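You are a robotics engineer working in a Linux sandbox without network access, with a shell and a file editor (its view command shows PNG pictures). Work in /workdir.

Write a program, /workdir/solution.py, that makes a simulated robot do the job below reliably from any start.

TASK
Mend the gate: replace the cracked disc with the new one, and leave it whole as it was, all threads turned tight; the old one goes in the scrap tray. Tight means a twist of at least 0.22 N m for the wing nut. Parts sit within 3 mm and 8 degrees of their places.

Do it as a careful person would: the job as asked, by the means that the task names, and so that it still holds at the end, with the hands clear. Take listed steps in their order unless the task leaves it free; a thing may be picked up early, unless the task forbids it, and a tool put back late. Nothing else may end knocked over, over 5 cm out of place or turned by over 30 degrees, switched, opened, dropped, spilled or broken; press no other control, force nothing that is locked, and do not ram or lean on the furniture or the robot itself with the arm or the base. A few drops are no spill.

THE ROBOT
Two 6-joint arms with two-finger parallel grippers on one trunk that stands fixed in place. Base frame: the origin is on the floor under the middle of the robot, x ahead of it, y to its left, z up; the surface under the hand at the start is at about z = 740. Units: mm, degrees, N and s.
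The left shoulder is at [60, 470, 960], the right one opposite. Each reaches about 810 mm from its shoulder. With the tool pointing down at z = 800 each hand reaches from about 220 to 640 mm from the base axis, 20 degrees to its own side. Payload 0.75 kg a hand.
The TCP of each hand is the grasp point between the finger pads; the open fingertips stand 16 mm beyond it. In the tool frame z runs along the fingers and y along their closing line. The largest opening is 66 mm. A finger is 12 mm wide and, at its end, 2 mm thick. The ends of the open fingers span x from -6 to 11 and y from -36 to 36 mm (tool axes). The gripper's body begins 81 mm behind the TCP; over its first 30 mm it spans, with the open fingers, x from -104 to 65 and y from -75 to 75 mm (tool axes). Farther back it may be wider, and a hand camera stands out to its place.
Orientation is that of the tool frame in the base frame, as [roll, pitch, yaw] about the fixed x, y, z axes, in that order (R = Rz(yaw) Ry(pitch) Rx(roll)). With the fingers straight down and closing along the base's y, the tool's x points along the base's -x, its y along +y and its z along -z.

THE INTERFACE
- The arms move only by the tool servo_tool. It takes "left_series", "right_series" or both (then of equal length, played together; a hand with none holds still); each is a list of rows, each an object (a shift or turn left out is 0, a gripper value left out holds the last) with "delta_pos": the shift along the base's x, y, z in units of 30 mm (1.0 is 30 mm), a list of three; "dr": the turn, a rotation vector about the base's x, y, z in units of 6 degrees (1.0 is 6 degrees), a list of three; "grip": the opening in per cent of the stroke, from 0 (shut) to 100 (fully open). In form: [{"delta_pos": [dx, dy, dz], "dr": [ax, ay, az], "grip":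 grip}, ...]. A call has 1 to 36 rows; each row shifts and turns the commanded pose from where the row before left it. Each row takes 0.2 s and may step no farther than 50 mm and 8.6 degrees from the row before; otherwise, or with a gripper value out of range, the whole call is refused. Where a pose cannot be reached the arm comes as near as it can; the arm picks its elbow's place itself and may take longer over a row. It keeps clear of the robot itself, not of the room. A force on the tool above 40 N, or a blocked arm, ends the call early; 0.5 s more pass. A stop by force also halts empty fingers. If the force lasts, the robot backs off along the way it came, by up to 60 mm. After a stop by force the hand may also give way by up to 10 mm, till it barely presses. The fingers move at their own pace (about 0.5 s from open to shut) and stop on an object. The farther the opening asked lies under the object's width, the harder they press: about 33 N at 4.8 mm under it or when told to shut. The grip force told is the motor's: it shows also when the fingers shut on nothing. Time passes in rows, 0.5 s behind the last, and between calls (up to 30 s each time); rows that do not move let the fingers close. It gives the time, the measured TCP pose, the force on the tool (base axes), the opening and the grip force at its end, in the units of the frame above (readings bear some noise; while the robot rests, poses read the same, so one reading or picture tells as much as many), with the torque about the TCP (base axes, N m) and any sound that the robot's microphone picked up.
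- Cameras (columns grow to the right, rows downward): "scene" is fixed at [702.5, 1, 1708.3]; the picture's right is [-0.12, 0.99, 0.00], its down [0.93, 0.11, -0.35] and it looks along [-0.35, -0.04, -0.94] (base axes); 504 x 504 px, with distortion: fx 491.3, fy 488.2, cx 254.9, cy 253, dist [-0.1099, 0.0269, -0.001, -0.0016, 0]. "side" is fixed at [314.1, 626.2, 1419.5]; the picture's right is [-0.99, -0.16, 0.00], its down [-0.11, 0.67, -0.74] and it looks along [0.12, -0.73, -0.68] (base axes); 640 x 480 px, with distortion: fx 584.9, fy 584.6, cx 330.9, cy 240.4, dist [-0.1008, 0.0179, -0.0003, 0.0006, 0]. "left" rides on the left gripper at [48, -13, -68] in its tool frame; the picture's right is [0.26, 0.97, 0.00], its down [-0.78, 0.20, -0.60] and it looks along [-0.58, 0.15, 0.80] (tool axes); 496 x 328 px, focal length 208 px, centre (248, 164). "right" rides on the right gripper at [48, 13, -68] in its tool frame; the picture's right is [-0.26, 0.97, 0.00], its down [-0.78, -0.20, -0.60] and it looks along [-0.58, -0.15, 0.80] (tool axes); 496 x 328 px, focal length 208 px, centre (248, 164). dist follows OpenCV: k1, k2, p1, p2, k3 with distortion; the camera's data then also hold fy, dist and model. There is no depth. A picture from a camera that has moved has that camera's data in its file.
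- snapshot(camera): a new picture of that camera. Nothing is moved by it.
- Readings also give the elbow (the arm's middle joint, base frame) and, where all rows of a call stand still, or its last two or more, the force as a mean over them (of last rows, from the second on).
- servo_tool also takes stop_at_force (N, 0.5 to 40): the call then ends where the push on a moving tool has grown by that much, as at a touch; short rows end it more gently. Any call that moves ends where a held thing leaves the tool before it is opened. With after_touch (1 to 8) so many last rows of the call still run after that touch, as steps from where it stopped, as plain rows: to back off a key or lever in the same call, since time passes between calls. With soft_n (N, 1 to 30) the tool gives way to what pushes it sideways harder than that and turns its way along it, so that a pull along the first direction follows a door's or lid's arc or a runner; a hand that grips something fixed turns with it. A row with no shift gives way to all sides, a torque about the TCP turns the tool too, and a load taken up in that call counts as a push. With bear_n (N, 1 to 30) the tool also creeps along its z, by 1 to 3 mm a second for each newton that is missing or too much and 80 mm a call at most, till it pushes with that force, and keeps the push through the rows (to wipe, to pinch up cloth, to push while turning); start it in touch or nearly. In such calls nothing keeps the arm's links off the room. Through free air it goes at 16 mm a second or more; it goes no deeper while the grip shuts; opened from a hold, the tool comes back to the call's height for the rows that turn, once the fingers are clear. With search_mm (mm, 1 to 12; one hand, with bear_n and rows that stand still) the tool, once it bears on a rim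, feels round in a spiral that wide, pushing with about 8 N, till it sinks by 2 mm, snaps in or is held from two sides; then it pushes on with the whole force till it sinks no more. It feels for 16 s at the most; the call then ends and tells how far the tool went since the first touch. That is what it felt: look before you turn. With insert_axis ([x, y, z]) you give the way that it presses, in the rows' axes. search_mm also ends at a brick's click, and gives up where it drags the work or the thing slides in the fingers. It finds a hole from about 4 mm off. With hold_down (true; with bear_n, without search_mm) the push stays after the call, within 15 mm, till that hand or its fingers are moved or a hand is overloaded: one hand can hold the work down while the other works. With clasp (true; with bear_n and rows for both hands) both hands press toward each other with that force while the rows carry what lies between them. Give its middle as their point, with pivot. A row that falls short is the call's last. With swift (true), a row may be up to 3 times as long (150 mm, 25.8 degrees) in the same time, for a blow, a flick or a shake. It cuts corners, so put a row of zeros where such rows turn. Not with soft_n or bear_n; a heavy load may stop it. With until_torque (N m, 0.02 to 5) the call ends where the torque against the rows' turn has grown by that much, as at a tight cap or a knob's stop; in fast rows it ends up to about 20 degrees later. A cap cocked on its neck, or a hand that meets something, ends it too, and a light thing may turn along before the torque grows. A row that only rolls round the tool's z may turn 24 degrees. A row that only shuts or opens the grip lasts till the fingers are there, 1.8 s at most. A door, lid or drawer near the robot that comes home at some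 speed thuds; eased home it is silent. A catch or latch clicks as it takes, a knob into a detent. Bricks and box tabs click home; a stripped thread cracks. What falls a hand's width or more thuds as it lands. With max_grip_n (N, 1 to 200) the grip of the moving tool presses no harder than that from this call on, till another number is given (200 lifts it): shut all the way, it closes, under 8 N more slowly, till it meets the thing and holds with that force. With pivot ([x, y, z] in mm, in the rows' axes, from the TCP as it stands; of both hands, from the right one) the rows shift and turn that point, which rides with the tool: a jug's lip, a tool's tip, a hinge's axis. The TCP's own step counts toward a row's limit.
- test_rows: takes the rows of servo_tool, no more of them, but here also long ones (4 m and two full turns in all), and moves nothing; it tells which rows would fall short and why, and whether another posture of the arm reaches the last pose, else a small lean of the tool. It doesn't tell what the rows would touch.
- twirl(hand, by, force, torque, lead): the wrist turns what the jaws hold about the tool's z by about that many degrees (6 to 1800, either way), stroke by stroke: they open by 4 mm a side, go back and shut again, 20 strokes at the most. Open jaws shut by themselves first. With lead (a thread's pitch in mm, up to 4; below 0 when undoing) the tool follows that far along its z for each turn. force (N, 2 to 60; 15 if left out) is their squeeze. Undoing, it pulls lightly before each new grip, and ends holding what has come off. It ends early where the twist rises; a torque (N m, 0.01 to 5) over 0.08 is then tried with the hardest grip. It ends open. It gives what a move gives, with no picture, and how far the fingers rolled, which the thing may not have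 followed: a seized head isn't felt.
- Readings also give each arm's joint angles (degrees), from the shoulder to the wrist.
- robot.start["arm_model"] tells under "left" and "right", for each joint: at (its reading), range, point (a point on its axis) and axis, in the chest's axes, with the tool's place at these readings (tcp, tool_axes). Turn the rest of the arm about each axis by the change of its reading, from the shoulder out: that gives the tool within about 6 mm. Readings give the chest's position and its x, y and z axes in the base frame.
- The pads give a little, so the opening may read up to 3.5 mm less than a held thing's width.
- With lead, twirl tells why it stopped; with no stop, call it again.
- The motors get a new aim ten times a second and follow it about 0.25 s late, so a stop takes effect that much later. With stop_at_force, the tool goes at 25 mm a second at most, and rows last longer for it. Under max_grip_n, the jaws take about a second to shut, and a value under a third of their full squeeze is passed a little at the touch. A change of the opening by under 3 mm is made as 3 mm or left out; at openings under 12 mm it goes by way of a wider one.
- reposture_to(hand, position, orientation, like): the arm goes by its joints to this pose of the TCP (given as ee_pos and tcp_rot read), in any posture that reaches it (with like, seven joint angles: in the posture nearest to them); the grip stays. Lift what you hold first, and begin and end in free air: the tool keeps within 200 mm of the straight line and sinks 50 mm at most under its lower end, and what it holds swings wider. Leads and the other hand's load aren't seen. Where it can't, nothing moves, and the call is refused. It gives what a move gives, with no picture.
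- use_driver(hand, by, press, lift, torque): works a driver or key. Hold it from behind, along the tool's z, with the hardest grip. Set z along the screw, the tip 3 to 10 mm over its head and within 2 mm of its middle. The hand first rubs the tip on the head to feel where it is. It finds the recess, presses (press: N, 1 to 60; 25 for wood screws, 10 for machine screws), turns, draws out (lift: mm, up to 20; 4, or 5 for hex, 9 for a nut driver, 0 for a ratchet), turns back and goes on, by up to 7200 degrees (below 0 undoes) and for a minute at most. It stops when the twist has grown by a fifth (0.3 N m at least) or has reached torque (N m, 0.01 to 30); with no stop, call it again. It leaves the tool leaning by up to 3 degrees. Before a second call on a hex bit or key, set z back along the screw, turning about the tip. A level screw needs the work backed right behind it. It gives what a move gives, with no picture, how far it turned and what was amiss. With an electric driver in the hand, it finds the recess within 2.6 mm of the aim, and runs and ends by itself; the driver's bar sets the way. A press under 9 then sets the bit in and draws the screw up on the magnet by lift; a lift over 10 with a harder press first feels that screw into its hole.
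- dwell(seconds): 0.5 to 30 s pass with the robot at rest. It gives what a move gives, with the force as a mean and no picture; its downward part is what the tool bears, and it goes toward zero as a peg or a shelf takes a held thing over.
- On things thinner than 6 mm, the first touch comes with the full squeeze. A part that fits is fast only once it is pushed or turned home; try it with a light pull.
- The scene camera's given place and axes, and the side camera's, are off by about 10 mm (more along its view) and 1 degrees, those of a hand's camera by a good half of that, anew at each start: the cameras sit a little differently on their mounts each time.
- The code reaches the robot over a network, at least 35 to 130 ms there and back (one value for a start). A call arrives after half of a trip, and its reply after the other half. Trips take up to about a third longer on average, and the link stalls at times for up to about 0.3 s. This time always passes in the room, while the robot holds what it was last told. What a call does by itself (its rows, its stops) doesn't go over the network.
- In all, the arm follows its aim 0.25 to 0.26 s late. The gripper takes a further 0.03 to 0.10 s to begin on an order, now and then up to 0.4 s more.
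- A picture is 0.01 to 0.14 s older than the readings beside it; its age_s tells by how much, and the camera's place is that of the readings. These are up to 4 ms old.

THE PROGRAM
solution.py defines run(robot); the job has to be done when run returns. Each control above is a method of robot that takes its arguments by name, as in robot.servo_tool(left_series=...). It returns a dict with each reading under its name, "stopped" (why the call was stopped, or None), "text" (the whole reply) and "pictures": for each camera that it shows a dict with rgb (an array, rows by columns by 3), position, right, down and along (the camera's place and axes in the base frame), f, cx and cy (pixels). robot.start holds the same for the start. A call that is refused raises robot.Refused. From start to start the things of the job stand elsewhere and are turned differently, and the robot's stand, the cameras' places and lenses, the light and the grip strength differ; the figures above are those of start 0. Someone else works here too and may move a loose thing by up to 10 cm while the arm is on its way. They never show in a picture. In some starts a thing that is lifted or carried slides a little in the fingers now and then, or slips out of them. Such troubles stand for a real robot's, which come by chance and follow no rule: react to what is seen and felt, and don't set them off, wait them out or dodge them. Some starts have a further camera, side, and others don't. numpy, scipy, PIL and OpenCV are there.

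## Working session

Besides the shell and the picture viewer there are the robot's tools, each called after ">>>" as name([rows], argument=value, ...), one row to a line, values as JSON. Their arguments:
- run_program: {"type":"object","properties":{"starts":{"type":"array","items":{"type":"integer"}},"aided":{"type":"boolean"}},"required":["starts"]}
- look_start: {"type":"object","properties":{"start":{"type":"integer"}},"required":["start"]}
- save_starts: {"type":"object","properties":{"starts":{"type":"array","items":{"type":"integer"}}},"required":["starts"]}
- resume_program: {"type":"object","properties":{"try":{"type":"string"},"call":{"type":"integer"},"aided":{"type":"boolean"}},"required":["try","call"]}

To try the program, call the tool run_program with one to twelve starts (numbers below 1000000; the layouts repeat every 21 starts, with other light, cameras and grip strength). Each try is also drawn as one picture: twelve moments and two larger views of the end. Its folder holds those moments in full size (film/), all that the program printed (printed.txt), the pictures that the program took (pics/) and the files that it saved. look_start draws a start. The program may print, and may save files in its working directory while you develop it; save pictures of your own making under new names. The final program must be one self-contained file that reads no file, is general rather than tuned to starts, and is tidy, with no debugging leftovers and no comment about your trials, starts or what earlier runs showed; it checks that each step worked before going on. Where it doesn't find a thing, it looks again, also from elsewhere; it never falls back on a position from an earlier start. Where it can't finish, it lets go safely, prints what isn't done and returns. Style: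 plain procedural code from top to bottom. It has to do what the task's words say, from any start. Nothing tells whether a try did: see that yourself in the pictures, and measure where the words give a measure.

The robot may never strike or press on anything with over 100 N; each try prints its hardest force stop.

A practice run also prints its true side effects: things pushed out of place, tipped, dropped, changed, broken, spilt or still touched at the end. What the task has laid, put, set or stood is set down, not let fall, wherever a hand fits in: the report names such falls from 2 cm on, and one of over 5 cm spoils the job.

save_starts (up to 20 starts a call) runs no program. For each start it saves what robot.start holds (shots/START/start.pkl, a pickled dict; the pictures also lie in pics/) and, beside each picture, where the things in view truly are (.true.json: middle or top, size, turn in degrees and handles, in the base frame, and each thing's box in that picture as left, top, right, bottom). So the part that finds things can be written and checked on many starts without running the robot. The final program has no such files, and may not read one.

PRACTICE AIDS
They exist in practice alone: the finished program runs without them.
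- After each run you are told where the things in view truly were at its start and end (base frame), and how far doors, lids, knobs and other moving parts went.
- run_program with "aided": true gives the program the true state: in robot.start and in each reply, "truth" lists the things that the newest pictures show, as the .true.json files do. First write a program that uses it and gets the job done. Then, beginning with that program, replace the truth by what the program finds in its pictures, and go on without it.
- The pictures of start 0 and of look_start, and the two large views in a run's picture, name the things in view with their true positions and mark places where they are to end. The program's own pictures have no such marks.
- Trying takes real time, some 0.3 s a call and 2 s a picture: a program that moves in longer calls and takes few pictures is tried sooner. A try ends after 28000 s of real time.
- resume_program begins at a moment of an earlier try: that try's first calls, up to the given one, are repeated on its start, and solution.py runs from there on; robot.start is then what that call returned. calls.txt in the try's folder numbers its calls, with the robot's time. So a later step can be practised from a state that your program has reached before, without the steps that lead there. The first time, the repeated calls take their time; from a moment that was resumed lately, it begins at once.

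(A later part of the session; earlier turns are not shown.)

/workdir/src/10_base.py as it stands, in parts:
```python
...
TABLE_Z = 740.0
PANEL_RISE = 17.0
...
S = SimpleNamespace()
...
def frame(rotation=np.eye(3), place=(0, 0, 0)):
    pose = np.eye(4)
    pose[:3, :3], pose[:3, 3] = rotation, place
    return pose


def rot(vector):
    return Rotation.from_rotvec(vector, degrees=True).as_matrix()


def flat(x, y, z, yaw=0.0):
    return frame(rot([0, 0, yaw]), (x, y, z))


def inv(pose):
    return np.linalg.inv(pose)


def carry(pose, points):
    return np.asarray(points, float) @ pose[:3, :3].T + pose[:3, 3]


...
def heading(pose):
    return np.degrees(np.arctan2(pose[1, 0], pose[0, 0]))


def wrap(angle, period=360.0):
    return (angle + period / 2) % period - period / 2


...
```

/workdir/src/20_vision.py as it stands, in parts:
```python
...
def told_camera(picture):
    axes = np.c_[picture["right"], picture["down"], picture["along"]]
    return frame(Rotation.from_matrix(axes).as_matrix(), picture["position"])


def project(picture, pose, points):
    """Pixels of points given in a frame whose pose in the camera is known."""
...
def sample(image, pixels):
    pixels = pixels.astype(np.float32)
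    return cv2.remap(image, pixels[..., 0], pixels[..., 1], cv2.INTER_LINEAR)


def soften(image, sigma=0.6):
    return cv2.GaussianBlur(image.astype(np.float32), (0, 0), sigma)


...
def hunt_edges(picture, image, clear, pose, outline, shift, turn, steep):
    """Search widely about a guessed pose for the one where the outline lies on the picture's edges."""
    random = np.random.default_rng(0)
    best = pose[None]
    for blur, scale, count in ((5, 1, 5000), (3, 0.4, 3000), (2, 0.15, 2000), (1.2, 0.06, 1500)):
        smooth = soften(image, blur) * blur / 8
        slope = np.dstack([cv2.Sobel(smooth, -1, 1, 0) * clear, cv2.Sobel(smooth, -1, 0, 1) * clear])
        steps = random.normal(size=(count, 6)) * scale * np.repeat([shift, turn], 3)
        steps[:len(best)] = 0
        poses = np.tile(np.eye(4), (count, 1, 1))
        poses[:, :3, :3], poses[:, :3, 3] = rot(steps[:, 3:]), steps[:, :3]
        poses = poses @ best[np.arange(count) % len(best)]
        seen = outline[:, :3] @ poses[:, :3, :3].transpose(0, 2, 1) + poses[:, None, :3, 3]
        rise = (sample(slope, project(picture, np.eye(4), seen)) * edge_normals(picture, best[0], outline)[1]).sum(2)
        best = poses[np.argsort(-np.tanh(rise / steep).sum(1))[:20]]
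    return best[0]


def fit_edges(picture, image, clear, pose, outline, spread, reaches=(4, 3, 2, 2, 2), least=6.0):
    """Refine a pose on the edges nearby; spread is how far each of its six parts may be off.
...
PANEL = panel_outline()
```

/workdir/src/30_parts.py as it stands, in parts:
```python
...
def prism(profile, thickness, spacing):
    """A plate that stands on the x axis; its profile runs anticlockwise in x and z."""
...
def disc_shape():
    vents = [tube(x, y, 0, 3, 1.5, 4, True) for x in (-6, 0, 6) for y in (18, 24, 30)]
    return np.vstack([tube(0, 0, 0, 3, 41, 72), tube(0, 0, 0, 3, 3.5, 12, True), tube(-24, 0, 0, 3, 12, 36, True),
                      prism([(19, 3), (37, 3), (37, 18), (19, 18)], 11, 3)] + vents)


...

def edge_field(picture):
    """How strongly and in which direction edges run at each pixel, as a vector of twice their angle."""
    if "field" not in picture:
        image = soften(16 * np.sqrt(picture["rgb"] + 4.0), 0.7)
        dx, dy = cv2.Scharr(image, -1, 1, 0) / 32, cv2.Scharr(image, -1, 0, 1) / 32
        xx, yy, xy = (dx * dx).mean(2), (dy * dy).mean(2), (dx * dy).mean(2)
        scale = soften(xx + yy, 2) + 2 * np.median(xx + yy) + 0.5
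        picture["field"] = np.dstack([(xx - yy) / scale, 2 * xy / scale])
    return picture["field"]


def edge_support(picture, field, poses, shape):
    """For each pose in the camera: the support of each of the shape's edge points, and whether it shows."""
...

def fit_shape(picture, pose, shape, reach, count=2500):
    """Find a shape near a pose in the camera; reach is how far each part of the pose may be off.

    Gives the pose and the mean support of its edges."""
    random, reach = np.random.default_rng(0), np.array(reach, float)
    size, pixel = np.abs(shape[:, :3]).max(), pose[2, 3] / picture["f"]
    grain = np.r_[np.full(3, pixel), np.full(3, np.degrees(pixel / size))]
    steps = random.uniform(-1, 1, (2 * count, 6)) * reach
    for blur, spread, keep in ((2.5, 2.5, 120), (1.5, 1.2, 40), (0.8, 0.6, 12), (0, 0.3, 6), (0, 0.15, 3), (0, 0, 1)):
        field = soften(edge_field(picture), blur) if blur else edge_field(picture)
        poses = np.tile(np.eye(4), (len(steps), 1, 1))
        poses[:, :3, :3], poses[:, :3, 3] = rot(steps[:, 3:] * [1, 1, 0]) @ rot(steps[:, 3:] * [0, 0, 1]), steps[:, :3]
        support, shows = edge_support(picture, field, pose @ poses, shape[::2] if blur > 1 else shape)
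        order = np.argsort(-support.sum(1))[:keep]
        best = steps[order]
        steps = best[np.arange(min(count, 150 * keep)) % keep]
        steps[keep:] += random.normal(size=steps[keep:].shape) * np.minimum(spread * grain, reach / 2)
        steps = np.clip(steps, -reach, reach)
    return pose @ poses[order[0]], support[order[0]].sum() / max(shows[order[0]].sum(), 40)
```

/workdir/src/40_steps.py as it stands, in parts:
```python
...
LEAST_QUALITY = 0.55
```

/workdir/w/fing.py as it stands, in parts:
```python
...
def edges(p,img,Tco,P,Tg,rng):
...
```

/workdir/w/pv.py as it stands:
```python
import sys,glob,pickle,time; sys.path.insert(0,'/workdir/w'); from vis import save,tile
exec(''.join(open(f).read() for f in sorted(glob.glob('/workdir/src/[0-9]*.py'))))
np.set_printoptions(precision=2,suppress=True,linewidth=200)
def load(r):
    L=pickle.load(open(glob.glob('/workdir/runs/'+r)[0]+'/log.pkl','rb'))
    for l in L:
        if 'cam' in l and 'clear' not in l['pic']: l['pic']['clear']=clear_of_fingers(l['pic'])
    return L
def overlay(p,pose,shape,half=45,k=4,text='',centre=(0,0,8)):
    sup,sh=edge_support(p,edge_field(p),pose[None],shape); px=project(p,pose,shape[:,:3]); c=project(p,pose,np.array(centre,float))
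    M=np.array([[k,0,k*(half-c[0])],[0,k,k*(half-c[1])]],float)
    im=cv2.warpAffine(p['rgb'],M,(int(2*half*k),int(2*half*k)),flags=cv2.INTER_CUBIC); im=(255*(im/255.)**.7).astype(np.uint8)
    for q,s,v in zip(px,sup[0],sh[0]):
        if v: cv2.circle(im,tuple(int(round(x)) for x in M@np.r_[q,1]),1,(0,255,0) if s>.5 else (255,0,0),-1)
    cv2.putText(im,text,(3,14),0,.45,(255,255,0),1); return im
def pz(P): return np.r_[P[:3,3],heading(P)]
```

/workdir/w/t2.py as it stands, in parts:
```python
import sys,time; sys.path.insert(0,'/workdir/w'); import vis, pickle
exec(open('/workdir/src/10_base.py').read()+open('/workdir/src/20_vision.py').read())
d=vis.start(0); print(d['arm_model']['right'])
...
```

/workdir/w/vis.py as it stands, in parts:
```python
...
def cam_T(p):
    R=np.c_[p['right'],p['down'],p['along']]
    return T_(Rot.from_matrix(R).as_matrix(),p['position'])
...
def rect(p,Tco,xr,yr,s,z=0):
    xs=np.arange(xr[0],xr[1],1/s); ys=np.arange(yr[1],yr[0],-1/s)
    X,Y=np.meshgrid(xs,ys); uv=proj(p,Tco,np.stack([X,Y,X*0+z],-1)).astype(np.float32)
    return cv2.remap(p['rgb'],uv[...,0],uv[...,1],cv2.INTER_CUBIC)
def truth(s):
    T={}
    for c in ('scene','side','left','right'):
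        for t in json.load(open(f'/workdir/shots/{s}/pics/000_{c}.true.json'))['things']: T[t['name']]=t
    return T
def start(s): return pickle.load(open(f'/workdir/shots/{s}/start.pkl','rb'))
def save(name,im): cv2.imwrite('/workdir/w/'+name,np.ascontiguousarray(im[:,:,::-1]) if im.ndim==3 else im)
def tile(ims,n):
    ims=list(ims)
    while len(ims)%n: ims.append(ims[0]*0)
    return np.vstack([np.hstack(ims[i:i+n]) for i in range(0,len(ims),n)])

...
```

>>> run_program(starts=[0,1,2,3,4,5,6,7,8,9,10,11], aided=true)

```text
start 0: the program ran to its end; ended at 14 s after 9 calls; force stops 0; side effects: none; picture: runs/020_start0/film.png
truly, at the start (base frame, mm): nuc end panel middle [427.0, -33.0, 763.0], turned -95.0 degrees; new disc middle [547.0, 228.0, 749.0], turned -72.0 degrees; spacer middle [434.0, 48.0, 768.0], turned -95.0 degrees; wing nut middle [434.0, 48.0, 786.0], turned -95.0 degrees; cracked disc middle [434.0, 48.0, 766.0], turned -95.0 degrees; scrap top [425.0, -295.0, 744.0], turned -90.0 degrees; scrap tray middle [425.0, -295.0, 755.0], turned -90.0 degrees; entrance gate leaflet middle [745.0, -91.0, 873.0], turned -95.0 degrees
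truly, at the end (base frame, mm): nuc end panel middle [427.0, -33.0, 763.0], turned -95.0 degrees; new disc middle [547.0, 228.0, 749.0], turned -72.0 degrees; spacer middle [434.0, 48.0, 768.0], turned -95.0 degrees; wing nut middle [434.0, 48.0, 786.0], turned -95.0 degrees; cracked disc middle [434.0, 48.0, 766.0], turned -95.0 degrees; scrap top [425.0, -295.0, 744.0], turned -90.0 degrees; scrap tray middle [425.0, -295.0, 755.0], turned -90.0 degrees; entrance gate leaflet middle [745.0, -91.0, 873.0], turned -95.0 degrees; honey section middle [408.0, -669.0, 794.0], turned -91.0 degrees; honey section middle [320.0, -665.0, 794.0], turned -88.0 degrees; honey section middle [496.0, -665.0, 794.0], turned -89.0 degrees; honey section middle [584.0, -669.0, 794.0], turned -92.0 degrees

start 1: the program ran to its end; ended at 18 s after 10 calls; force stops 0; side effects: none; picture: runs/020_start1/film.png
truly, at the start (base frame, mm): nuc end panel middle [364.0, -39.0, 763.0], turned -89.0 degrees; new disc middle [534.0, 87.0, 749.0], turned -24.0 degrees; spacer middle [363.0, 42.0, 768.0], turned -89.0 degrees; wing nut middle [363.0, 42.0, 786.0], turned -89.0 degrees; cracked disc middle [363.0, 42.0, 766.0], turned -89.0 degrees; scrap top [425.0, -295.0, 744.0], turned -90.0 degrees; scrap tray middle [425.0, -295.0, 755.0], turned -90.0 degrees; entrance gate leaflet middle [747.0, -77.0, 873.0], turned -79.0 degrees
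truly, at the end (base frame, mm): nuc end panel middle [364.0, -39.0, 763.0], turned -89.0 degrees; new disc middle [534.0, 87.0, 749.0], turned -24.0 degrees; spacer middle [363.0, 42.0, 768.0], turned -89.0 degrees; wing nut middle [363.0, 42.0, 786.0], turned -89.0 degrees; cracked disc middle [363.0, 42.0, 766.0], turned -89.0 degrees; scrap top [425.0, -295.0, 744.0], turned -90.0 degrees; scrap tray middle [425.0, -295.0, 755.0], turned -90.0 degrees; entrance gate leaflet middle [747.0, -77.0, 873.0], turned -79.0 degrees; honey section middle [408.0, -669.0, 794.0], turned -91.0 degrees; honey section middle [320.0, -665.0, 794.0], turned -88.0 degrees; honey section middle [496.0, -665.0, 794.0], turned -89.0 degrees; honey section middle [584.0, -669.0, 794.0], turned -92.0 degrees

start 2: the program ran to its end; ended at 18 s after 10 calls; force stops 0; side effects: none; picture: runs/020_start2/film.png
truly, at the start (base frame, mm): nuc end panel middle [347.0, -119.0, 763.0], turned -100.0 degrees; new disc middle [471.0, 100.0, 749.0], turned -4.0 degrees; spacer middle [361.0, -40.0, 768.0], turned -100.0 degrees; wing nut middle [361.0, -40.0, 786.0], turned -100.0 degrees; cracked disc middle [361.0, -40.0, 766.0], turned -100.0 degrees; scrap top [375.0, -345.0, 744.0], turned -90.0 degrees; scrap tray middle [375.0, -345.0, 755.0], turned -90.0 degrees; entrance gate leaflet middle [707.0, -145.0, 873.0], turned -102.0 degrees
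truly, at the end (base frame, mm): nuc end panel middle [347.0, -119.0, 763.0], turned -100.0 degrees; new disc middle [471.0, 100.0, 749.0], turned -4.0 degrees; spacer middle [361.0, -40.0, 768.0], turned -100.0 degrees; wing nut middle [361.0, -40.0, 786.0], turned -100.0 degrees; cracked disc middle [361.0, -40.0, 766.0], turned -100.0 degrees; scrap top [375.0, -345.0, 744.0], turned -90.0 degrees; scrap tray middle [375.0, -345.0, 755.0], turned -90.0 degrees; entrance gate leaflet middle [707.0, -145.0, 873.0], turned -102.0 degrees; honey section middle [358.0, -719.0, 794.0], turned -91.0 degrees; honey section middle [270.0, -715.0, 794.0], turned -88.0 degrees; honey section middle [446.0, -715.0, 794.0], turned -89.0 degrees; honey section middle [534.0, -719.0, 794.0], turned -92.0 degrees

start 3: the program ran to its end; ended at 14 s after 9 calls; force stops 0; side effects: none; picture: runs/020_start3/film.png
truly, at the start (base frame, mm): nuc end panel middle [441.0, -35.0, 763.0], turned -78.0 degrees; new disc middle [525.0, 226.0, 749.0], turned -111.0 degrees; spacer middle [424.0, 45.0, 768.0], turned -78.0 degrees; wing nut middle [424.0, 45.0, 786.0], turned -78.0 degrees; cracked disc middle [424.0, 45.0, 766.0], turned -78.0 degrees; scrap top [425.0, -295.0, 744.0], turned -90.0 degrees; scrap tray middle [425.0, -295.0, 755.0], turned -90.0 degrees
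truly, at the end (base frame, mm): nuc end panel middle [441.0, -35.0, 763.0], turned -78.0 degrees; new disc middle [525.0, 226.0, 749.0], turned -111.0 degrees; spacer middle [424.0, 45.0, 768.0], turned -78.0 degrees; wing nut middle [424.0, 45.0, 786.0], turned -78.0 degrees; cracked disc middle [424.0, 45.0, 766.0], turned -78.0 degrees; scrap top [425.0, -295.0, 744.0], turned -90.0 degrees; scrap tray middle [425.0, -295.0, 755.0], turned -90.0 degrees; honey section middle [408.0, -669.0, 794.0], turned -91.0 degrees; honey section middle [320.0, -665.0, 794.0], turned -88.0 degrees; honey section middle [496.0, -665.0, 794.0], turned -89.0 degrees; honey section middle [584.0, -669.0, 794.0], turned -92.0 degrees; entrance gate leaflet middle [788.0, -104.0, 873.0], turned -94.0 degrees

start 4: the program ran to its end; ended at 13 s after 9 calls; force stops 0; side effects: none; picture: runs/020_start4/film.png
truly, at the start (base frame, mm): nuc end panel middle [425.0, -13.0, 763.0], turned -93.0 degrees; new disc middle [599.0, 155.0, 749.0], turned 89.0 degrees; spacer middle [429.0, 68.0, 768.0], turned -93.0 degrees; wing nut middle [429.0, 68.0, 786.0], turned -93.0 degrees; cracked disc middle [429.0, 68.0, 766.0], turned -93.0 degrees; scrap top [475.0, -245.0, 744.0], turned -90.0 degrees; scrap tray middle [475.0, -245.0, 755.0], turned -90.0 degrees
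truly, at the end (base frame, mm): nuc end panel middle [425.0, -13.0, 763.0], turned -93.0 degrees; new disc middle [599.0, 155.0, 749.0], turned 89.0 degrees; spacer middle [429.0, 68.0, 768.0], turned -93.0 degrees; wing nut middle [429.0, 68.0, 786.0], turned -93.0 degrees; cracked disc middle [429.0, 68.0, 766.0], turned -93.0 degrees; scrap top [475.0, -245.0, 744.0], turned -90.0 degrees; scrap tray middle [475.0, -245.0, 755.0], turned -90.0 degrees; entrance gate leaflet middle [810.0, -61.0, 873.0], turned -78.0 degrees; honey section middle [458.0, -619.0, 794.0], turned -91.0 degrees; honey section middle [370.0, -615.0, 794.0], turned -88.0 degrees; honey section middle [546.0, -615.0, 794.0], turned -89.0 degrees; honey section middle [634.0, -619.0, 794.0], turned -92.0 degrees

start 5: the program ran to its end; ended at 14 s after 9 calls; force stops 0; side effects: none; picture: runs/020_start5/film.png
truly, at the start (base frame, mm): nuc end panel middle [441.0, 3.0, 763.0], turned -78.0 degrees; new disc middle [397.0, 283.0, 749.0], turned 106.0 degrees; spacer middle [423.0, 82.0, 768.0], turned -78.0 degrees; wing nut middle [423.0, 82.0, 786.0], turned -78.0 degrees; cracked disc middle [423.0, 82.0, 766.0], turned -78.0 degrees; scrap top [425.0, -295.0, 744.0], turned -90.0 degrees; scrap tray middle [425.0, -295.0, 755.0], turned -90.0 degrees
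truly, at the end (base frame, mm): nuc end panel middle [441.0, 3.0, 763.0], turned -78.0 degrees; new disc middle [397.0, 283.0, 749.0], turned 106.0 degrees; spacer middle [423.0, 82.0, 768.0], turned -78.0 degrees; wing nut middle [423.0, 82.0, 786.0], turned -78.0 degrees; cracked disc middle [423.0, 82.0, 766.0], turned -78.0 degrees; scrap top [425.0, -295.0, 744.0], turned -90.0 degrees; scrap tray middle [425.0, -295.0, 755.0], turned -90.0 degrees; entrance gate leaflet middle [726.0, -154.0, 873.0], turned -103.0 degrees; honey section middle [408.0, -669.0, 794.0], turned -91.0 degrees; honey section middle [320.0, -665.0, 794.0], turned -88.0 degrees; honey section middle [496.0, -665.0, 794.0], turned -89.0 degrees; honey section middle [584.0, -669.0, 794.0], turned -92.0 degrees

start 6: the program ran to its end; ended at 14 s after 9 calls; force stops 0; side effects: none; picture: runs/020_start6/film.png
truly, at the start (base frame, mm): nuc end panel middle [462.0, 32.0, 763.0], turned -104.0 degrees; new disc middle [499.0, 268.0, 749.0], turned -44.0 degrees; spacer middle [481.0, 110.0, 768.0], turned -104.0 degrees; wing nut middle [481.0, 110.0, 786.0], turned -104.0 degrees; cracked disc middle [481.0, 110.0, 766.0], turned -104.0 degrees; scrap top [425.0, -295.0, 744.0], turned -90.0 degrees; scrap tray middle [425.0, -295.0, 755.0], turned -90.0 degrees
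truly, at the end (base frame, mm): nuc end panel middle [462.0, 32.0, 763.0], turned -104.0 degrees; new disc middle [499.0, 268.0, 749.0], turned -44.0 degrees; spacer middle [481.0, 110.0, 768.0], turned -104.0 degrees; wing nut middle [481.0, 110.0, 786.0], turned -104.0 degrees; cracked disc middle [481.0, 110.0, 766.0], turned -104.0 degrees; scrap top [425.0, -295.0, 744.0], turned -90.0 degrees; scrap tray middle [425.0, -295.0, 755.0], turned -90.0 degrees; honey section middle [408.0, -669.0, 794.0], turned -91.0 degrees; entrance gate leaflet middle [780.0, 14.0, 873.0], turned -90.0 degrees; honey section middle [320.0, -665.0, 794.0], turned -88.0 degrees; honey section middle [496.0, -665.0, 794.0], turned -89.0 degrees; honey section middle [584.0, -669.0, 794.0], turned -92.0 degrees

start 7: the program ran to its end; ended at 14 s after 9 calls; force stops 0; side effects: none; picture: runs/020_start7/film.png
truly, at the start (base frame, mm): nuc end panel middle [454.0, -112.0, 763.0], turned -89.0 degrees; new disc middle [504.0, 154.0, 749.0], turned 70.0 degrees; spacer middle [454.0, -31.0, 768.0], turned -89.0 degrees; wing nut middle [454.0, -31.0, 786.0], turned -89.0 degrees; cracked disc middle [454.0, -31.0, 766.0], turned -89.0 degrees; scrap top [475.0, -345.0, 744.0], turned -90.0 degrees; scrap tray middle [475.0, -345.0, 755.0], turned -90.0 degrees
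truly, at the end (base frame, mm): nuc end panel middle [454.0, -112.0, 763.0], turned -89.0 degrees; new disc middle [504.0, 154.0, 749.0], turned 70.0 degrees; spacer middle [454.0, -31.0, 768.0], turned -89.0 degrees; wing nut middle [454.0, -31.0, 786.0], turned -89.0 degrees; cracked disc middle [454.0, -31.0, 766.0], turned -89.0 degrees; scrap top [475.0, -345.0, 744.0], turned -90.0 degrees; scrap tray middle [475.0, -345.0, 755.0], turned -90.0 degrees; entrance gate leaflet middle [793.0, -77.0, 873.0], turned -95.0 degrees; honey section middle [458.0, -719.0, 794.0], turned -91.0 degrees; honey section middle [370.0, -715.0, 794.0], turned -88.0 degrees; honey section middle [546.0, -715.0, 794.0], turned -89.0 degrees; honey section middle [634.0, -719.0, 794.0], turned -92.0 degrees

start 8: the program ran to its end; ended at 14 s after 9 calls; force stops 0; side effects: none; picture: runs/020_start8/film.png
truly, at the start (base frame, mm): nuc end panel middle [337.0, -76.0, 763.0], turned -100.0 degrees; new disc middle [535.0, 66.0, 749.0], turned -5.0 degrees; spacer middle [351.0, 3.0, 768.0], turned -100.0 degrees; wing nut middle [351.0, 3.0, 786.0], turned -100.0 degrees; cracked disc middle [351.0, 3.0, 766.0], turned -100.0 degrees; scrap top [375.0, -395.0, 744.0], turned -90.0 degrees; scrap tray middle [375.0, -395.0, 755.0], turned -90.0 degrees
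truly, at the end (base frame, mm): nuc end panel middle [337.0, -76.0, 763.0], turned -100.0 degrees; new disc middle [535.0, 66.0, 749.0], turned -5.0 degrees; spacer middle [351.0, 3.0, 768.0], turned -100.0 degrees; wing nut middle [351.0, 3.0, 786.0], turned -100.0 degrees; cracked disc middle [351.0, 3.0, 766.0], turned -100.0 degrees; scrap top [375.0, -395.0, 744.0], turned -90.0 degrees; scrap tray middle [375.0, -395.0, 755.0], turned -90.0 degrees; entrance gate leaflet middle [744.0, -170.0, 873.0], turned -94.0 degrees; honey section middle [358.0, -769.0, 794.0], turned -91.0 degrees; honey section middle [270.0, -765.0, 794.0], turned -88.0 degrees; honey section middle [446.0, -765.0, 794.0], turned -89.0 degrees; honey section middle [534.0, -769.0, 794.0], turned -92.0 degrees

start 9: the program ran to its end; ended at 18 s after 10 calls; force stops 0; side effects: none; picture: runs/020_start9/film.png
truly, at the start (base frame, mm): nuc end panel middle [483.0, -158.0, 763.0], turned -88.0 degrees; new disc middle [533.0, 102.0, 749.0], turned 146.0 degrees; spacer middle [481.0, -77.0, 768.0], turned -88.0 degrees; wing nut middle [481.0, -77.0, 786.0], turned -88.0 degrees; cracked disc middle [481.0, -77.0, 766.0], turned -88.0 degrees; scrap top [525.0, -395.0, 744.0], turned -90.0 degrees; scrap tray middle [525.0, -395.0, 755.0], turned -90.0 degrees; entrance gate leaflet middle [762.0, -168.0, 873.0], turned -78.0 degrees
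truly, at the end (base frame, mm): nuc end panel middle [483.0, -158.0, 763.0], turned -88.0 degrees; new disc middle [533.0, 102.0, 749.0], turned 146.0 degrees; spacer middle [481.0, -77.0, 768.0], turned -88.0 degrees; wing nut middle [481.0, -77.0, 786.0], turned -88.0 degrees; cracked disc middle [481.0, -77.0, 766.0], turned -88.0 degrees; scrap top [525.0, -395.0, 744.0], turned -90.0 degrees; scrap tray middle [525.0, -395.0, 755.0], turned -90.0 degrees; entrance gate leaflet middle [762.0, -168.0, 873.0], turned -78.0 degrees; honey section middle [508.0, -769.0, 794.0], turned -91.0 degrees; honey section middle [420.0, -765.0, 794.0], turned -88.0 degrees; honey section middle [596.0, -765.0, 794.0], turned -89.0 degrees; honey section middle [684.0, -769.0, 794.0], turned -92.0 degrees

start 10: the program ran to its end; ended at 19 s after 10 calls; force stops 0; side effects: none; picture: runs/020_start10/film.png
truly, at the start (base frame, mm): nuc end panel middle [392.0, -62.0, 763.0], turned -81.0 degrees; new disc middle [429.0, 149.0, 749.0], turned -103.0 degrees; spacer middle [380.0, 18.0, 768.0], turned -81.0 degrees; wing nut middle [380.0, 18.0, 786.0], turned -81.0 degrees; cracked disc middle [380.0, 18.0, 766.0], turned -81.0 degrees; scrap top [375.0, -345.0, 744.0], turned -90.0 degrees; scrap tray middle [375.0, -345.0, 755.0], turned -90.0 degrees; entrance gate leaflet middle [733.0, -7.0, 873.0], turned -99.0 degrees
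truly, at the end (base frame, mm): nuc end panel middle [392.0, -62.0, 763.0], turned -81.0 degrees; new disc middle [429.0, 149.0, 749.0], turned -103.0 degrees; spacer middle [380.0, 18.0, 768.0], turned -81.0 degrees; wing nut middle [380.0, 18.0, 786.0], turned -81.0 degrees; cracked disc middle [380.0, 18.0, 766.0], turned -81.0 degrees; scrap top [375.0, -345.0, 744.0], turned -90.0 degrees; scrap tray middle [375.0, -345.0, 755.0], turned -90.0 degrees; entrance gate leaflet middle [733.0, -7.0, 873.0], turned -99.0 degrees; honey section middle [358.0, -719.0, 794.0], turned -91.0 degrees; honey section middle [270.0, -715.0, 794.0], turned -88.0 degrees; honey section middle [446.0, -715.0, 794.0], turned -89.0 degrees; honey section middle [534.0, -719.0, 794.0], turned -92.0 degrees

start 11: the program ran to its end; ended at 19 s after 10 calls; force stops 0; side effects: none; picture: runs/020_start11/film.png
truly, at the start (base frame, mm): nuc end panel middle [372.0, -117.0, 763.0], turned -95.0 degrees; new disc middle [571.0, 71.0, 749.0], turned 44.0 degrees; spacer middle [379.0, -37.0, 768.0], turned -95.0 degrees; wing nut middle [379.0, -37.0, 786.0], turned -95.0 degrees; cracked disc middle [379.0, -37.0, 766.0], turned -95.0 degrees; scrap top [425.0, -345.0, 744.0], turned -90.0 degrees; scrap tray middle [425.0, -345.0, 755.0], turned -90.0 degrees; entrance gate leaflet middle [798.0, -190.0, 873.0], turned -82.0 degrees
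truly, at the end (base frame, mm): nuc end panel middle [372.0, -117.0, 763.0], turned -95.0 degrees; new disc middle [571.0, 71.0, 749.0], turned 44.0 degrees; spacer middle [379.0, -37.0, 768.0], turned -95.0 degrees; wing nut middle [379.0, -37.0, 786.0], turned -95.0 degrees; cracked disc middle [379.0, -37.0, 766.0], turned -95.0 degrees; scrap top [425.0, -345.0, 744.0], turned -90.0 degrees; scrap tray middle [425.0, -345.0, 755.0], turned -90.0 degrees; honey section middle [408.0, -719.0, 794.0], turned -91.0 degrees; honey section middle [320.0, -715.0, 794.0], turned -88.0 degrees; honey section middle [496.0, -715.0, 794.0], turned -89.0 degrees; entrance gate leaflet middle [798.0, -190.0, 873.0], turned -82.0 degrees; honey section middle [584.0, -719.0, 794.0], turned -92.0 degrees
```

```bash
cd /workdir/w; python - <<'E'
from vis import *
ims=[]
for s in range(12):
    L=pickle.load(open(f'../runs/020_start{s}/log.pkl','rb'))
    p=L[0]['pic']; im=rect(p,np.linalg.inv(cam_T(p)),(180,760),(-540,440),.42,740)
    im=np.ascontiguousarray(np.rot90(im,-1)); cv2.putText(im,str(s),(3,14),0,.5,(255,255,0)); ims.append(im)
for s in (0,1,4,9):
    L=pickle.load(open(f'../runs/020_start{s}/log.pkl','rb'))
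    ims+=[cv2.resize(L[i]['pic']['rgb'],ims[0].shape[1::-1]) for i in (1,3)]
save('m.png',tile(ims,4))
E
```

```text
(no output)
```

View /workdir/w/m.png

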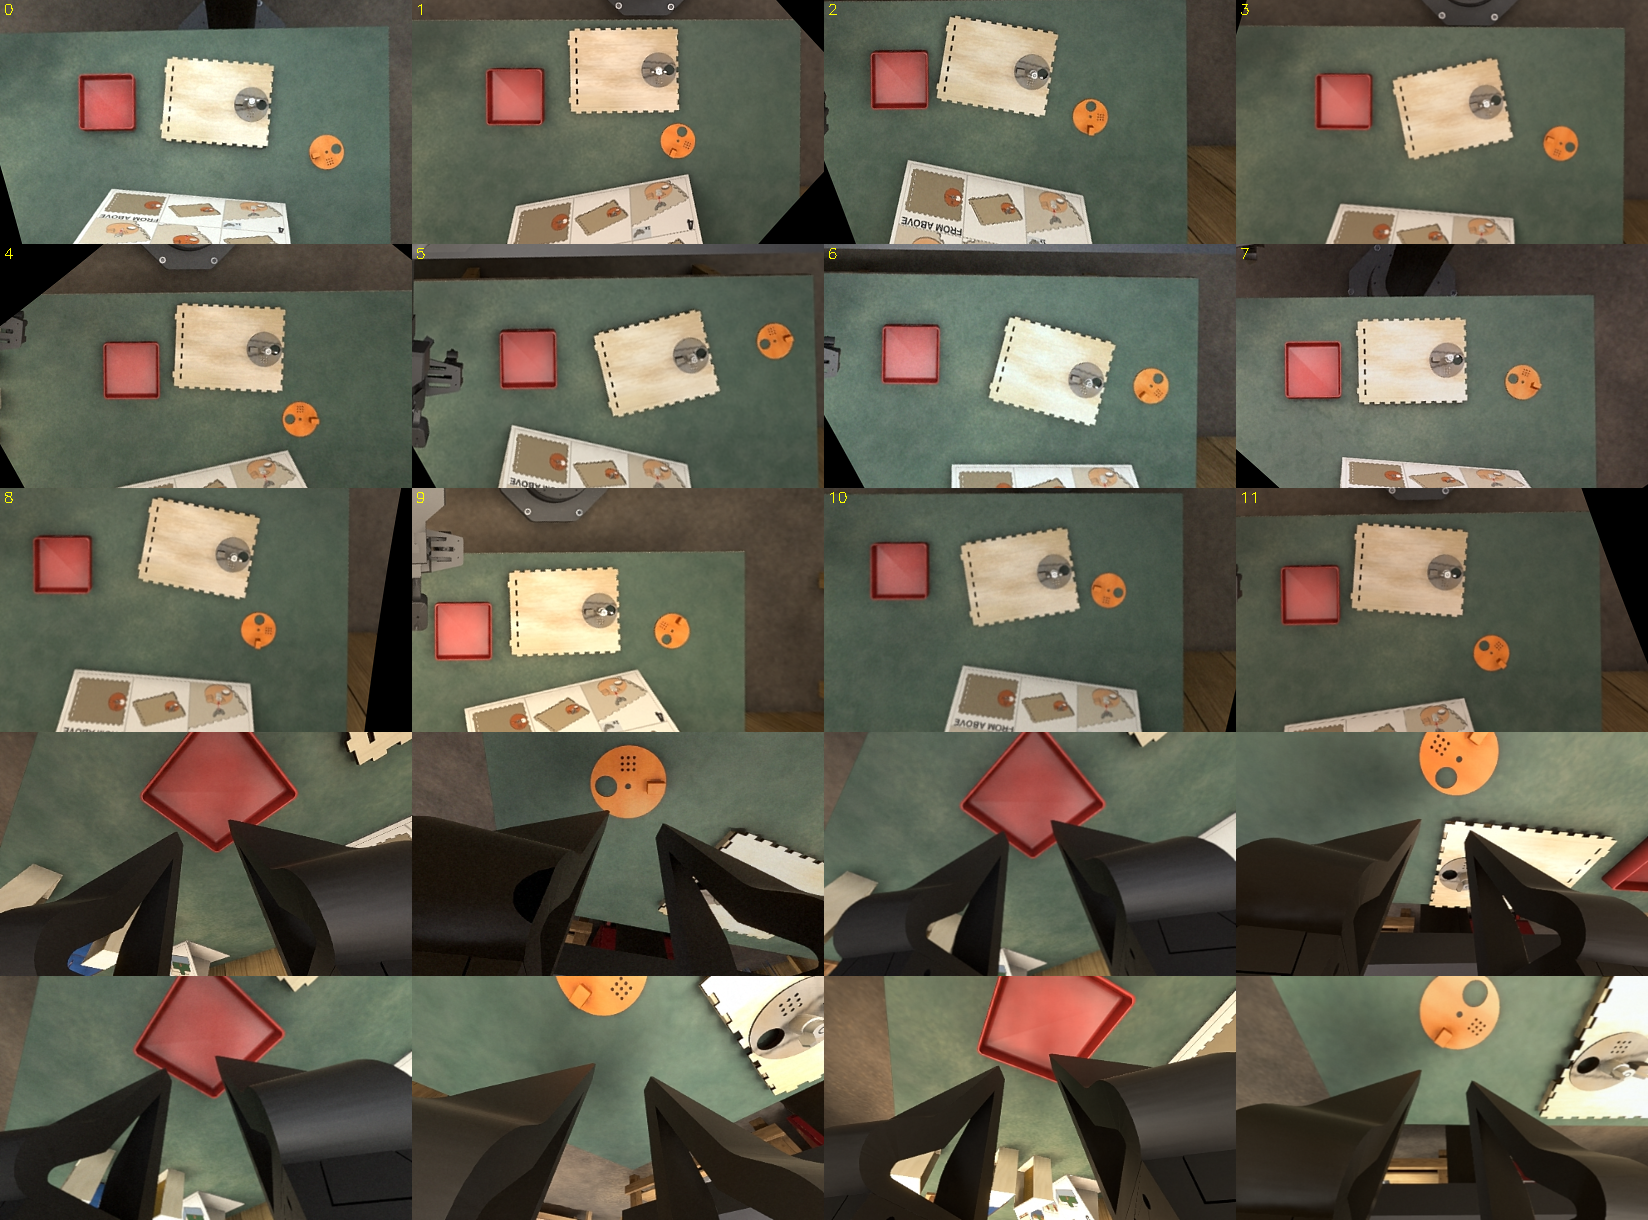

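```bash
cd /workdir; python - <<'E'
s=open('src/30_parts.py').read()
s=s.replace('''def edge_field(''','''def tray_shape():
    return prism([(-65, 0), (65, 0), (65, 30), (-65, 30)], 130, 6)


def edge_field(''')
a=s.index("def fit_shape")
s=s[:a]+'''def fit_shape(picture, pose, shape, reach, pivot=np.eye(4), count=2500):
    """Find a shape near a pose in the camera; reach is how far it may be shifted and turned in the pivot's frame.

    Gives the pose and the mean support of its edges."""
    random, reach = np.random.default_rng(0), np.array(reach, float)
    size, pixel = np.abs(shape[:, :3]).max(), pose[2, 3] / picture["f"]
    grain = np.r_[np.full(3, abs(pixel)), np.full(3, np.degrees(abs(pixel) / size))]
    steps = random.uniform(-1, 1, (2 * count, 6)) * reach
    for blur, spread, keep in ((2.5, 2.5, 120), (1.5, 1.2, 40), (0.8, 0.6, 12), (0, 0.3, 6), (0, 0.15, 3), (0, 0, 1)):
        field = soften(edge_field(picture), blur) if blur else edge_field(picture)
        poses = frames(rot(steps[:, 3:] * [1, 1, 0]) @ rot(steps[:, 3:] * [0, 0, 1]), steps[:, :3])
        poses = pose @ pivot @ poses @ inv(pivot)
        support, shows = edge_support(picture, field, poses, shape[::2] if blur > 1 else shape)
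        order = np.argsort(-support.sum(1))[:keep]
        steps = steps[order][np.arange(min(count, 150 * keep)) % keep]
        steps[keep:] += random.normal(size=steps[keep:].shape) * np.minimum(spread * grain, reach / 2)
        steps = np.clip(steps, -reach, reach)
    return poses[order[0]], support[order[0]].sum() / max(shows[order[0]].sum(), len(shape) / 3)
'''
open('src/30_parts.py','w').write(s)
s=open('src/10_base.py').read()
s=s.replace('''def rot(vector):''','''def frames(rotations, places):
    poses = np.tile(np.eye(4), (len(places), 1, 1))
    poses[:, :3, :3], poses[:, :3, 3] = rotations, places
    return poses


def rot(vector):''')
open('src/10_base.py','w').write(s)
s=open('src/20_vision.py').read()
s=s.replace('''        poses = np.tile(np.eye(4), (count, 1, 1))
        poses[:, :3, :3], poses[:, :3, 3] = rot(steps[:, 3:]), steps[:, :3]
        poses = poses @ best[np.arange(count) % len(best)]
''','''        poses = frames(rot(steps[:, 3:]), steps[:, :3]) @ best[np.arange(count) % len(best)]
''')
open('src/20_vision.py','w').write(s)
E
cat > src/35_survey.py <<'E'


# ---------------------------------------------------------------- the table from above

CELL = 4.0
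MAP = np.dstack(np.meshgrid(np.arange(60, 900, CELL), np.arange(-700, 660, CELL), indexing="ij"))


def overhead(picture, height):
    """A fixed camera's picture as a map of the plane at this height."""
    points = np.dstack([MAP, np.full(MAP.shape[:2], height)])
    return sample(soften(picture["rgb"], 0.8), project(picture, inv(told_camera(picture)), points))


def tints(image):
    """Red and blue against green."""
    logs = np.log(image + 8.0)
    return logs[..., 0] - logs[..., 1], logs[..., 2] - logs[..., 1]


def map_panel(picture, yaws):
    """The panel's frame from a fixed camera's picture, or None."""
    bright, view = overhead(picture, TABLE_Z + PANEL_RISE)[..., 0], inv(told_camera(picture))
    cells = np.arange(-45, 46) * CELL
    matches = []
    for yaw in yaws:
        x, y = np.moveaxis(np.dstack(np.meshgrid(cells, cells, indexing="ij")) @ rot([0, 0, yaw])[:2, :2], -1, 0)
        pattern = ((np.abs(x) < 125) & (np.abs(y) < 98)) - 0.55 * (np.hypot(x + 81, y) < 41)
        _, score, _, (column, row) = cv2.minMaxLoc(cv2.matchTemplate(bright, soften(pattern), cv2.TM_CCOEFF_NORMED))
        matches.append((score, *MAP[row + 45, column + 45], yaw))
    best, most = None, 0.55 * len(PANEL)
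    for _, x, y, yaw in sorted(matches, reverse=True)[:8]:
        pose, agreed, _ = fit_edges(picture, picture["rgb"][..., 0], np.ones(picture["rgb"].shape[:2], np.float32),
                                    view @ flat(x, y, TABLE_Z + PANEL_RISE, yaw) @ flat(-81, 0, 0), PANEL,
                                    [10, 10, 3, 0.1, 0.1, 5], (3, 3, 2, 2, 1.5, 1.5))
        if agreed > most:
            best, most = inv(view) @ pose, agreed
    return best


def map_thing(picture, thing, coloured, area):
    """A thing's pose from a fixed camera's picture, by its colour, its area and then its edges; or None."""
    count, _, stats, middles = cv2.connectedComponentsWithStats(
        cv2.morphologyEx(coloured.astype(np.uint8), cv2.MORPH_OPEN, np.ones((3, 3))))
    view, best, most = inv(told_camera(picture)), None, LEAST_QUALITY
    for k in range(1, count):
        if 0.6 < stats[k, cv2.CC_STAT_AREA] * CELL ** 2 / area < 1.5:
            x, y = MAP[0, 0] + CELL * middles[k][::-1]
            pose, quality = fit_shape(picture, view @ flat(x, y, TABLE_Z), thing.shape,
                                      [14, 14, 12, 0, 0, thing.period / 2])
            S.quality = quality
            if quality > most:
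                pose = inv(view) @ pose
                best, most = flat(*pose[:2, 3], TABLE_Z, heading(pose)), quality
    return best


def read_table(picture, yaws):
    """The panel, the new disc and the tray in a fixed camera's picture, and how far the bare table reaches."""
    picture = dict(picture, clear=np.ones(picture["rgb"].shape[:2], np.float32))
    board = map_panel(picture, yaws)
    image = overhead(picture, TABLE_Z + 8)
    red, blue = tints(image)
    disc = map_thing(picture, S.new_disc, (red - blue > 0.7) & (blue < -0.35) & (red > 0.15), 4800)
    tray = map_thing(picture, S.tray, (red > 0.35) & (blue > -0.35), 17500)
    if board is not None:
        span = np.linalg.norm(MAP - carry(board, (81, 0, 0))[:2], axis=2)
        usual = np.quantile(red[(span > 165) & (span < 200)], 0.3)
        bare = (soften(red, 1.0) < usual + 0.12) & (image.max(2) > 15)
        S.bare = cv2.distanceTransform(bare.astype(np.uint8), cv2.DIST_L2, 5) * CELL
    return board, disc, tray
E
cat > w/e1.py <<'E'
from pv import *
from vis import start,truth
S.new_disc=SimpleNamespace(shape=disc_shape(),period=360); S.tray=SimpleNamespace(shape=tray_shape(),period=90)
ims=[]
def one(tag,p,T):
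    t0=time.time(); b,d,t=read_table(p,np.arange(0,360,4))
    def err(P,n,per=360): return 'None' if P is None else '%4.0f %4.0f %4.1f'%(*(P[:2,3]-T[n]['centre'][:2]),wrap(heading(P)-T[n]['yaw'],per))
    print(tag,err(b,'cracked disc'),'|',err(d,'new disc'),'|',err(t,'scrap tray',90),'q%.2f %.1fs'%(S.quality,time.time()-t0))
    im=overhead(p,748).astype(np.uint8); im[S.bare>60]=im[S.bare>60]//2+np.uint8([0,0,120]); im[S.bare==0]//=3; ims.append(im)
for s in range(12):
    L=pickle.load(open(f'../runs/020_start{s}/log.pkl','rb')); one(s,L[0]['pic'],L[0]['truth'])
for s in (12,13,17,19,20,24,27,33): one(s,start(s)['pictures']['scene'],truth(s))
for s in (0,1,2,3,4): one('side%d'%s,start(s)['pictures']['side'],truth(s))
save('m.png',tile(ims,5))
E
cd w; python e1.py
```

```text
0   -5   11  0.7 |   -7   11 -0.3 |    0   13  0.4 q1.06 0.7s
1  -19    6 -0.1 |  -18    7 -0.0 |  -20    4  0.3 q1.18 0.6s
2  -18  -10  0.7 |  -19  -10  1.0 |  -10  -11  0.4 q1.60 0.9s
3   -2   11 -0.4 |   -2   10  0.1 |   -5   14 -0.1 q1.04 0.6s
4   -2   17  0.6 |   -5   17  1.5 |    2   16  0.4 q1.17 0.8s
5    9   32  1.5 |    9   35  2.3 |   23   31  0.9 q1.42 1.1s
6    9  -35 -0.7 |   14  -33 -0.7 |   12  -37 -0.7 q1.43 0.6s
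7    5  -10  0.0 |    3   -9 -0.3 |    6   -8  0.5 q1.17 0.6s
8  -18   10 -0.5 |  -18   10 -1.3 |  -17    8 -0.1 q1.22 1.1s
9  -13  -23 -0.1 |  -14  -23  1.7 |   -9  -24  0.6 q1.37 0.6s
10   -4   -9  0.0 |   -6  -11 -0.2 |   -2  -10  0.8 q1.19 0.6s
11   -6  -11  1.2 |   -5   -7  0.7 |    2  -12  0.7 q1.48 0.6s
12   -4   -2  0.4 |   -5   -1 -0.0 | None q0.51 0.6s
13 None |    9    9 -0.6 | None q0.45 0.8s
17  -11   -9 -0.6 |  -11  -13 -0.5 |  -15  -12 -0.8 q1.32 0.6s
19    6  -32 -0.9 |   11  -31  0.2 | None q1.09 0.5s
20    3  -17 -1.0 |    4  -19  0.3 |    5  -22 -0.9 q1.39 0.6s
24 None |  -14    7 -0.2 |  -18   11  0.2 q0.87 0.6s
27    2    0 -0.4 |    3    1 -0.7 |    0   -3 -2.1 q0.57 0.6s
33 None |   15    8 -0.0 |   16    9  0.0 q1.09 0.9s
side0   -6   -6 -0.1 |   -6   -8  0.5 |   27  -29  0.8 q0.70 0.6s
side1    2   -1 -0.5 |    1   -5 -1.5 |    3    4 -0.2 q1.31 1.4s
side2 None |   13    1  0.1 |    9   -6 -0.2 q1.47 0.6s
side3   -5   -6 -0.2 |   -3   -9 -0.8 | None q0.51 0.6s
side4  -15    7  0.7 |  -14   13 -0.3 |   -6   17  0.2 q1.34 1.4s
```

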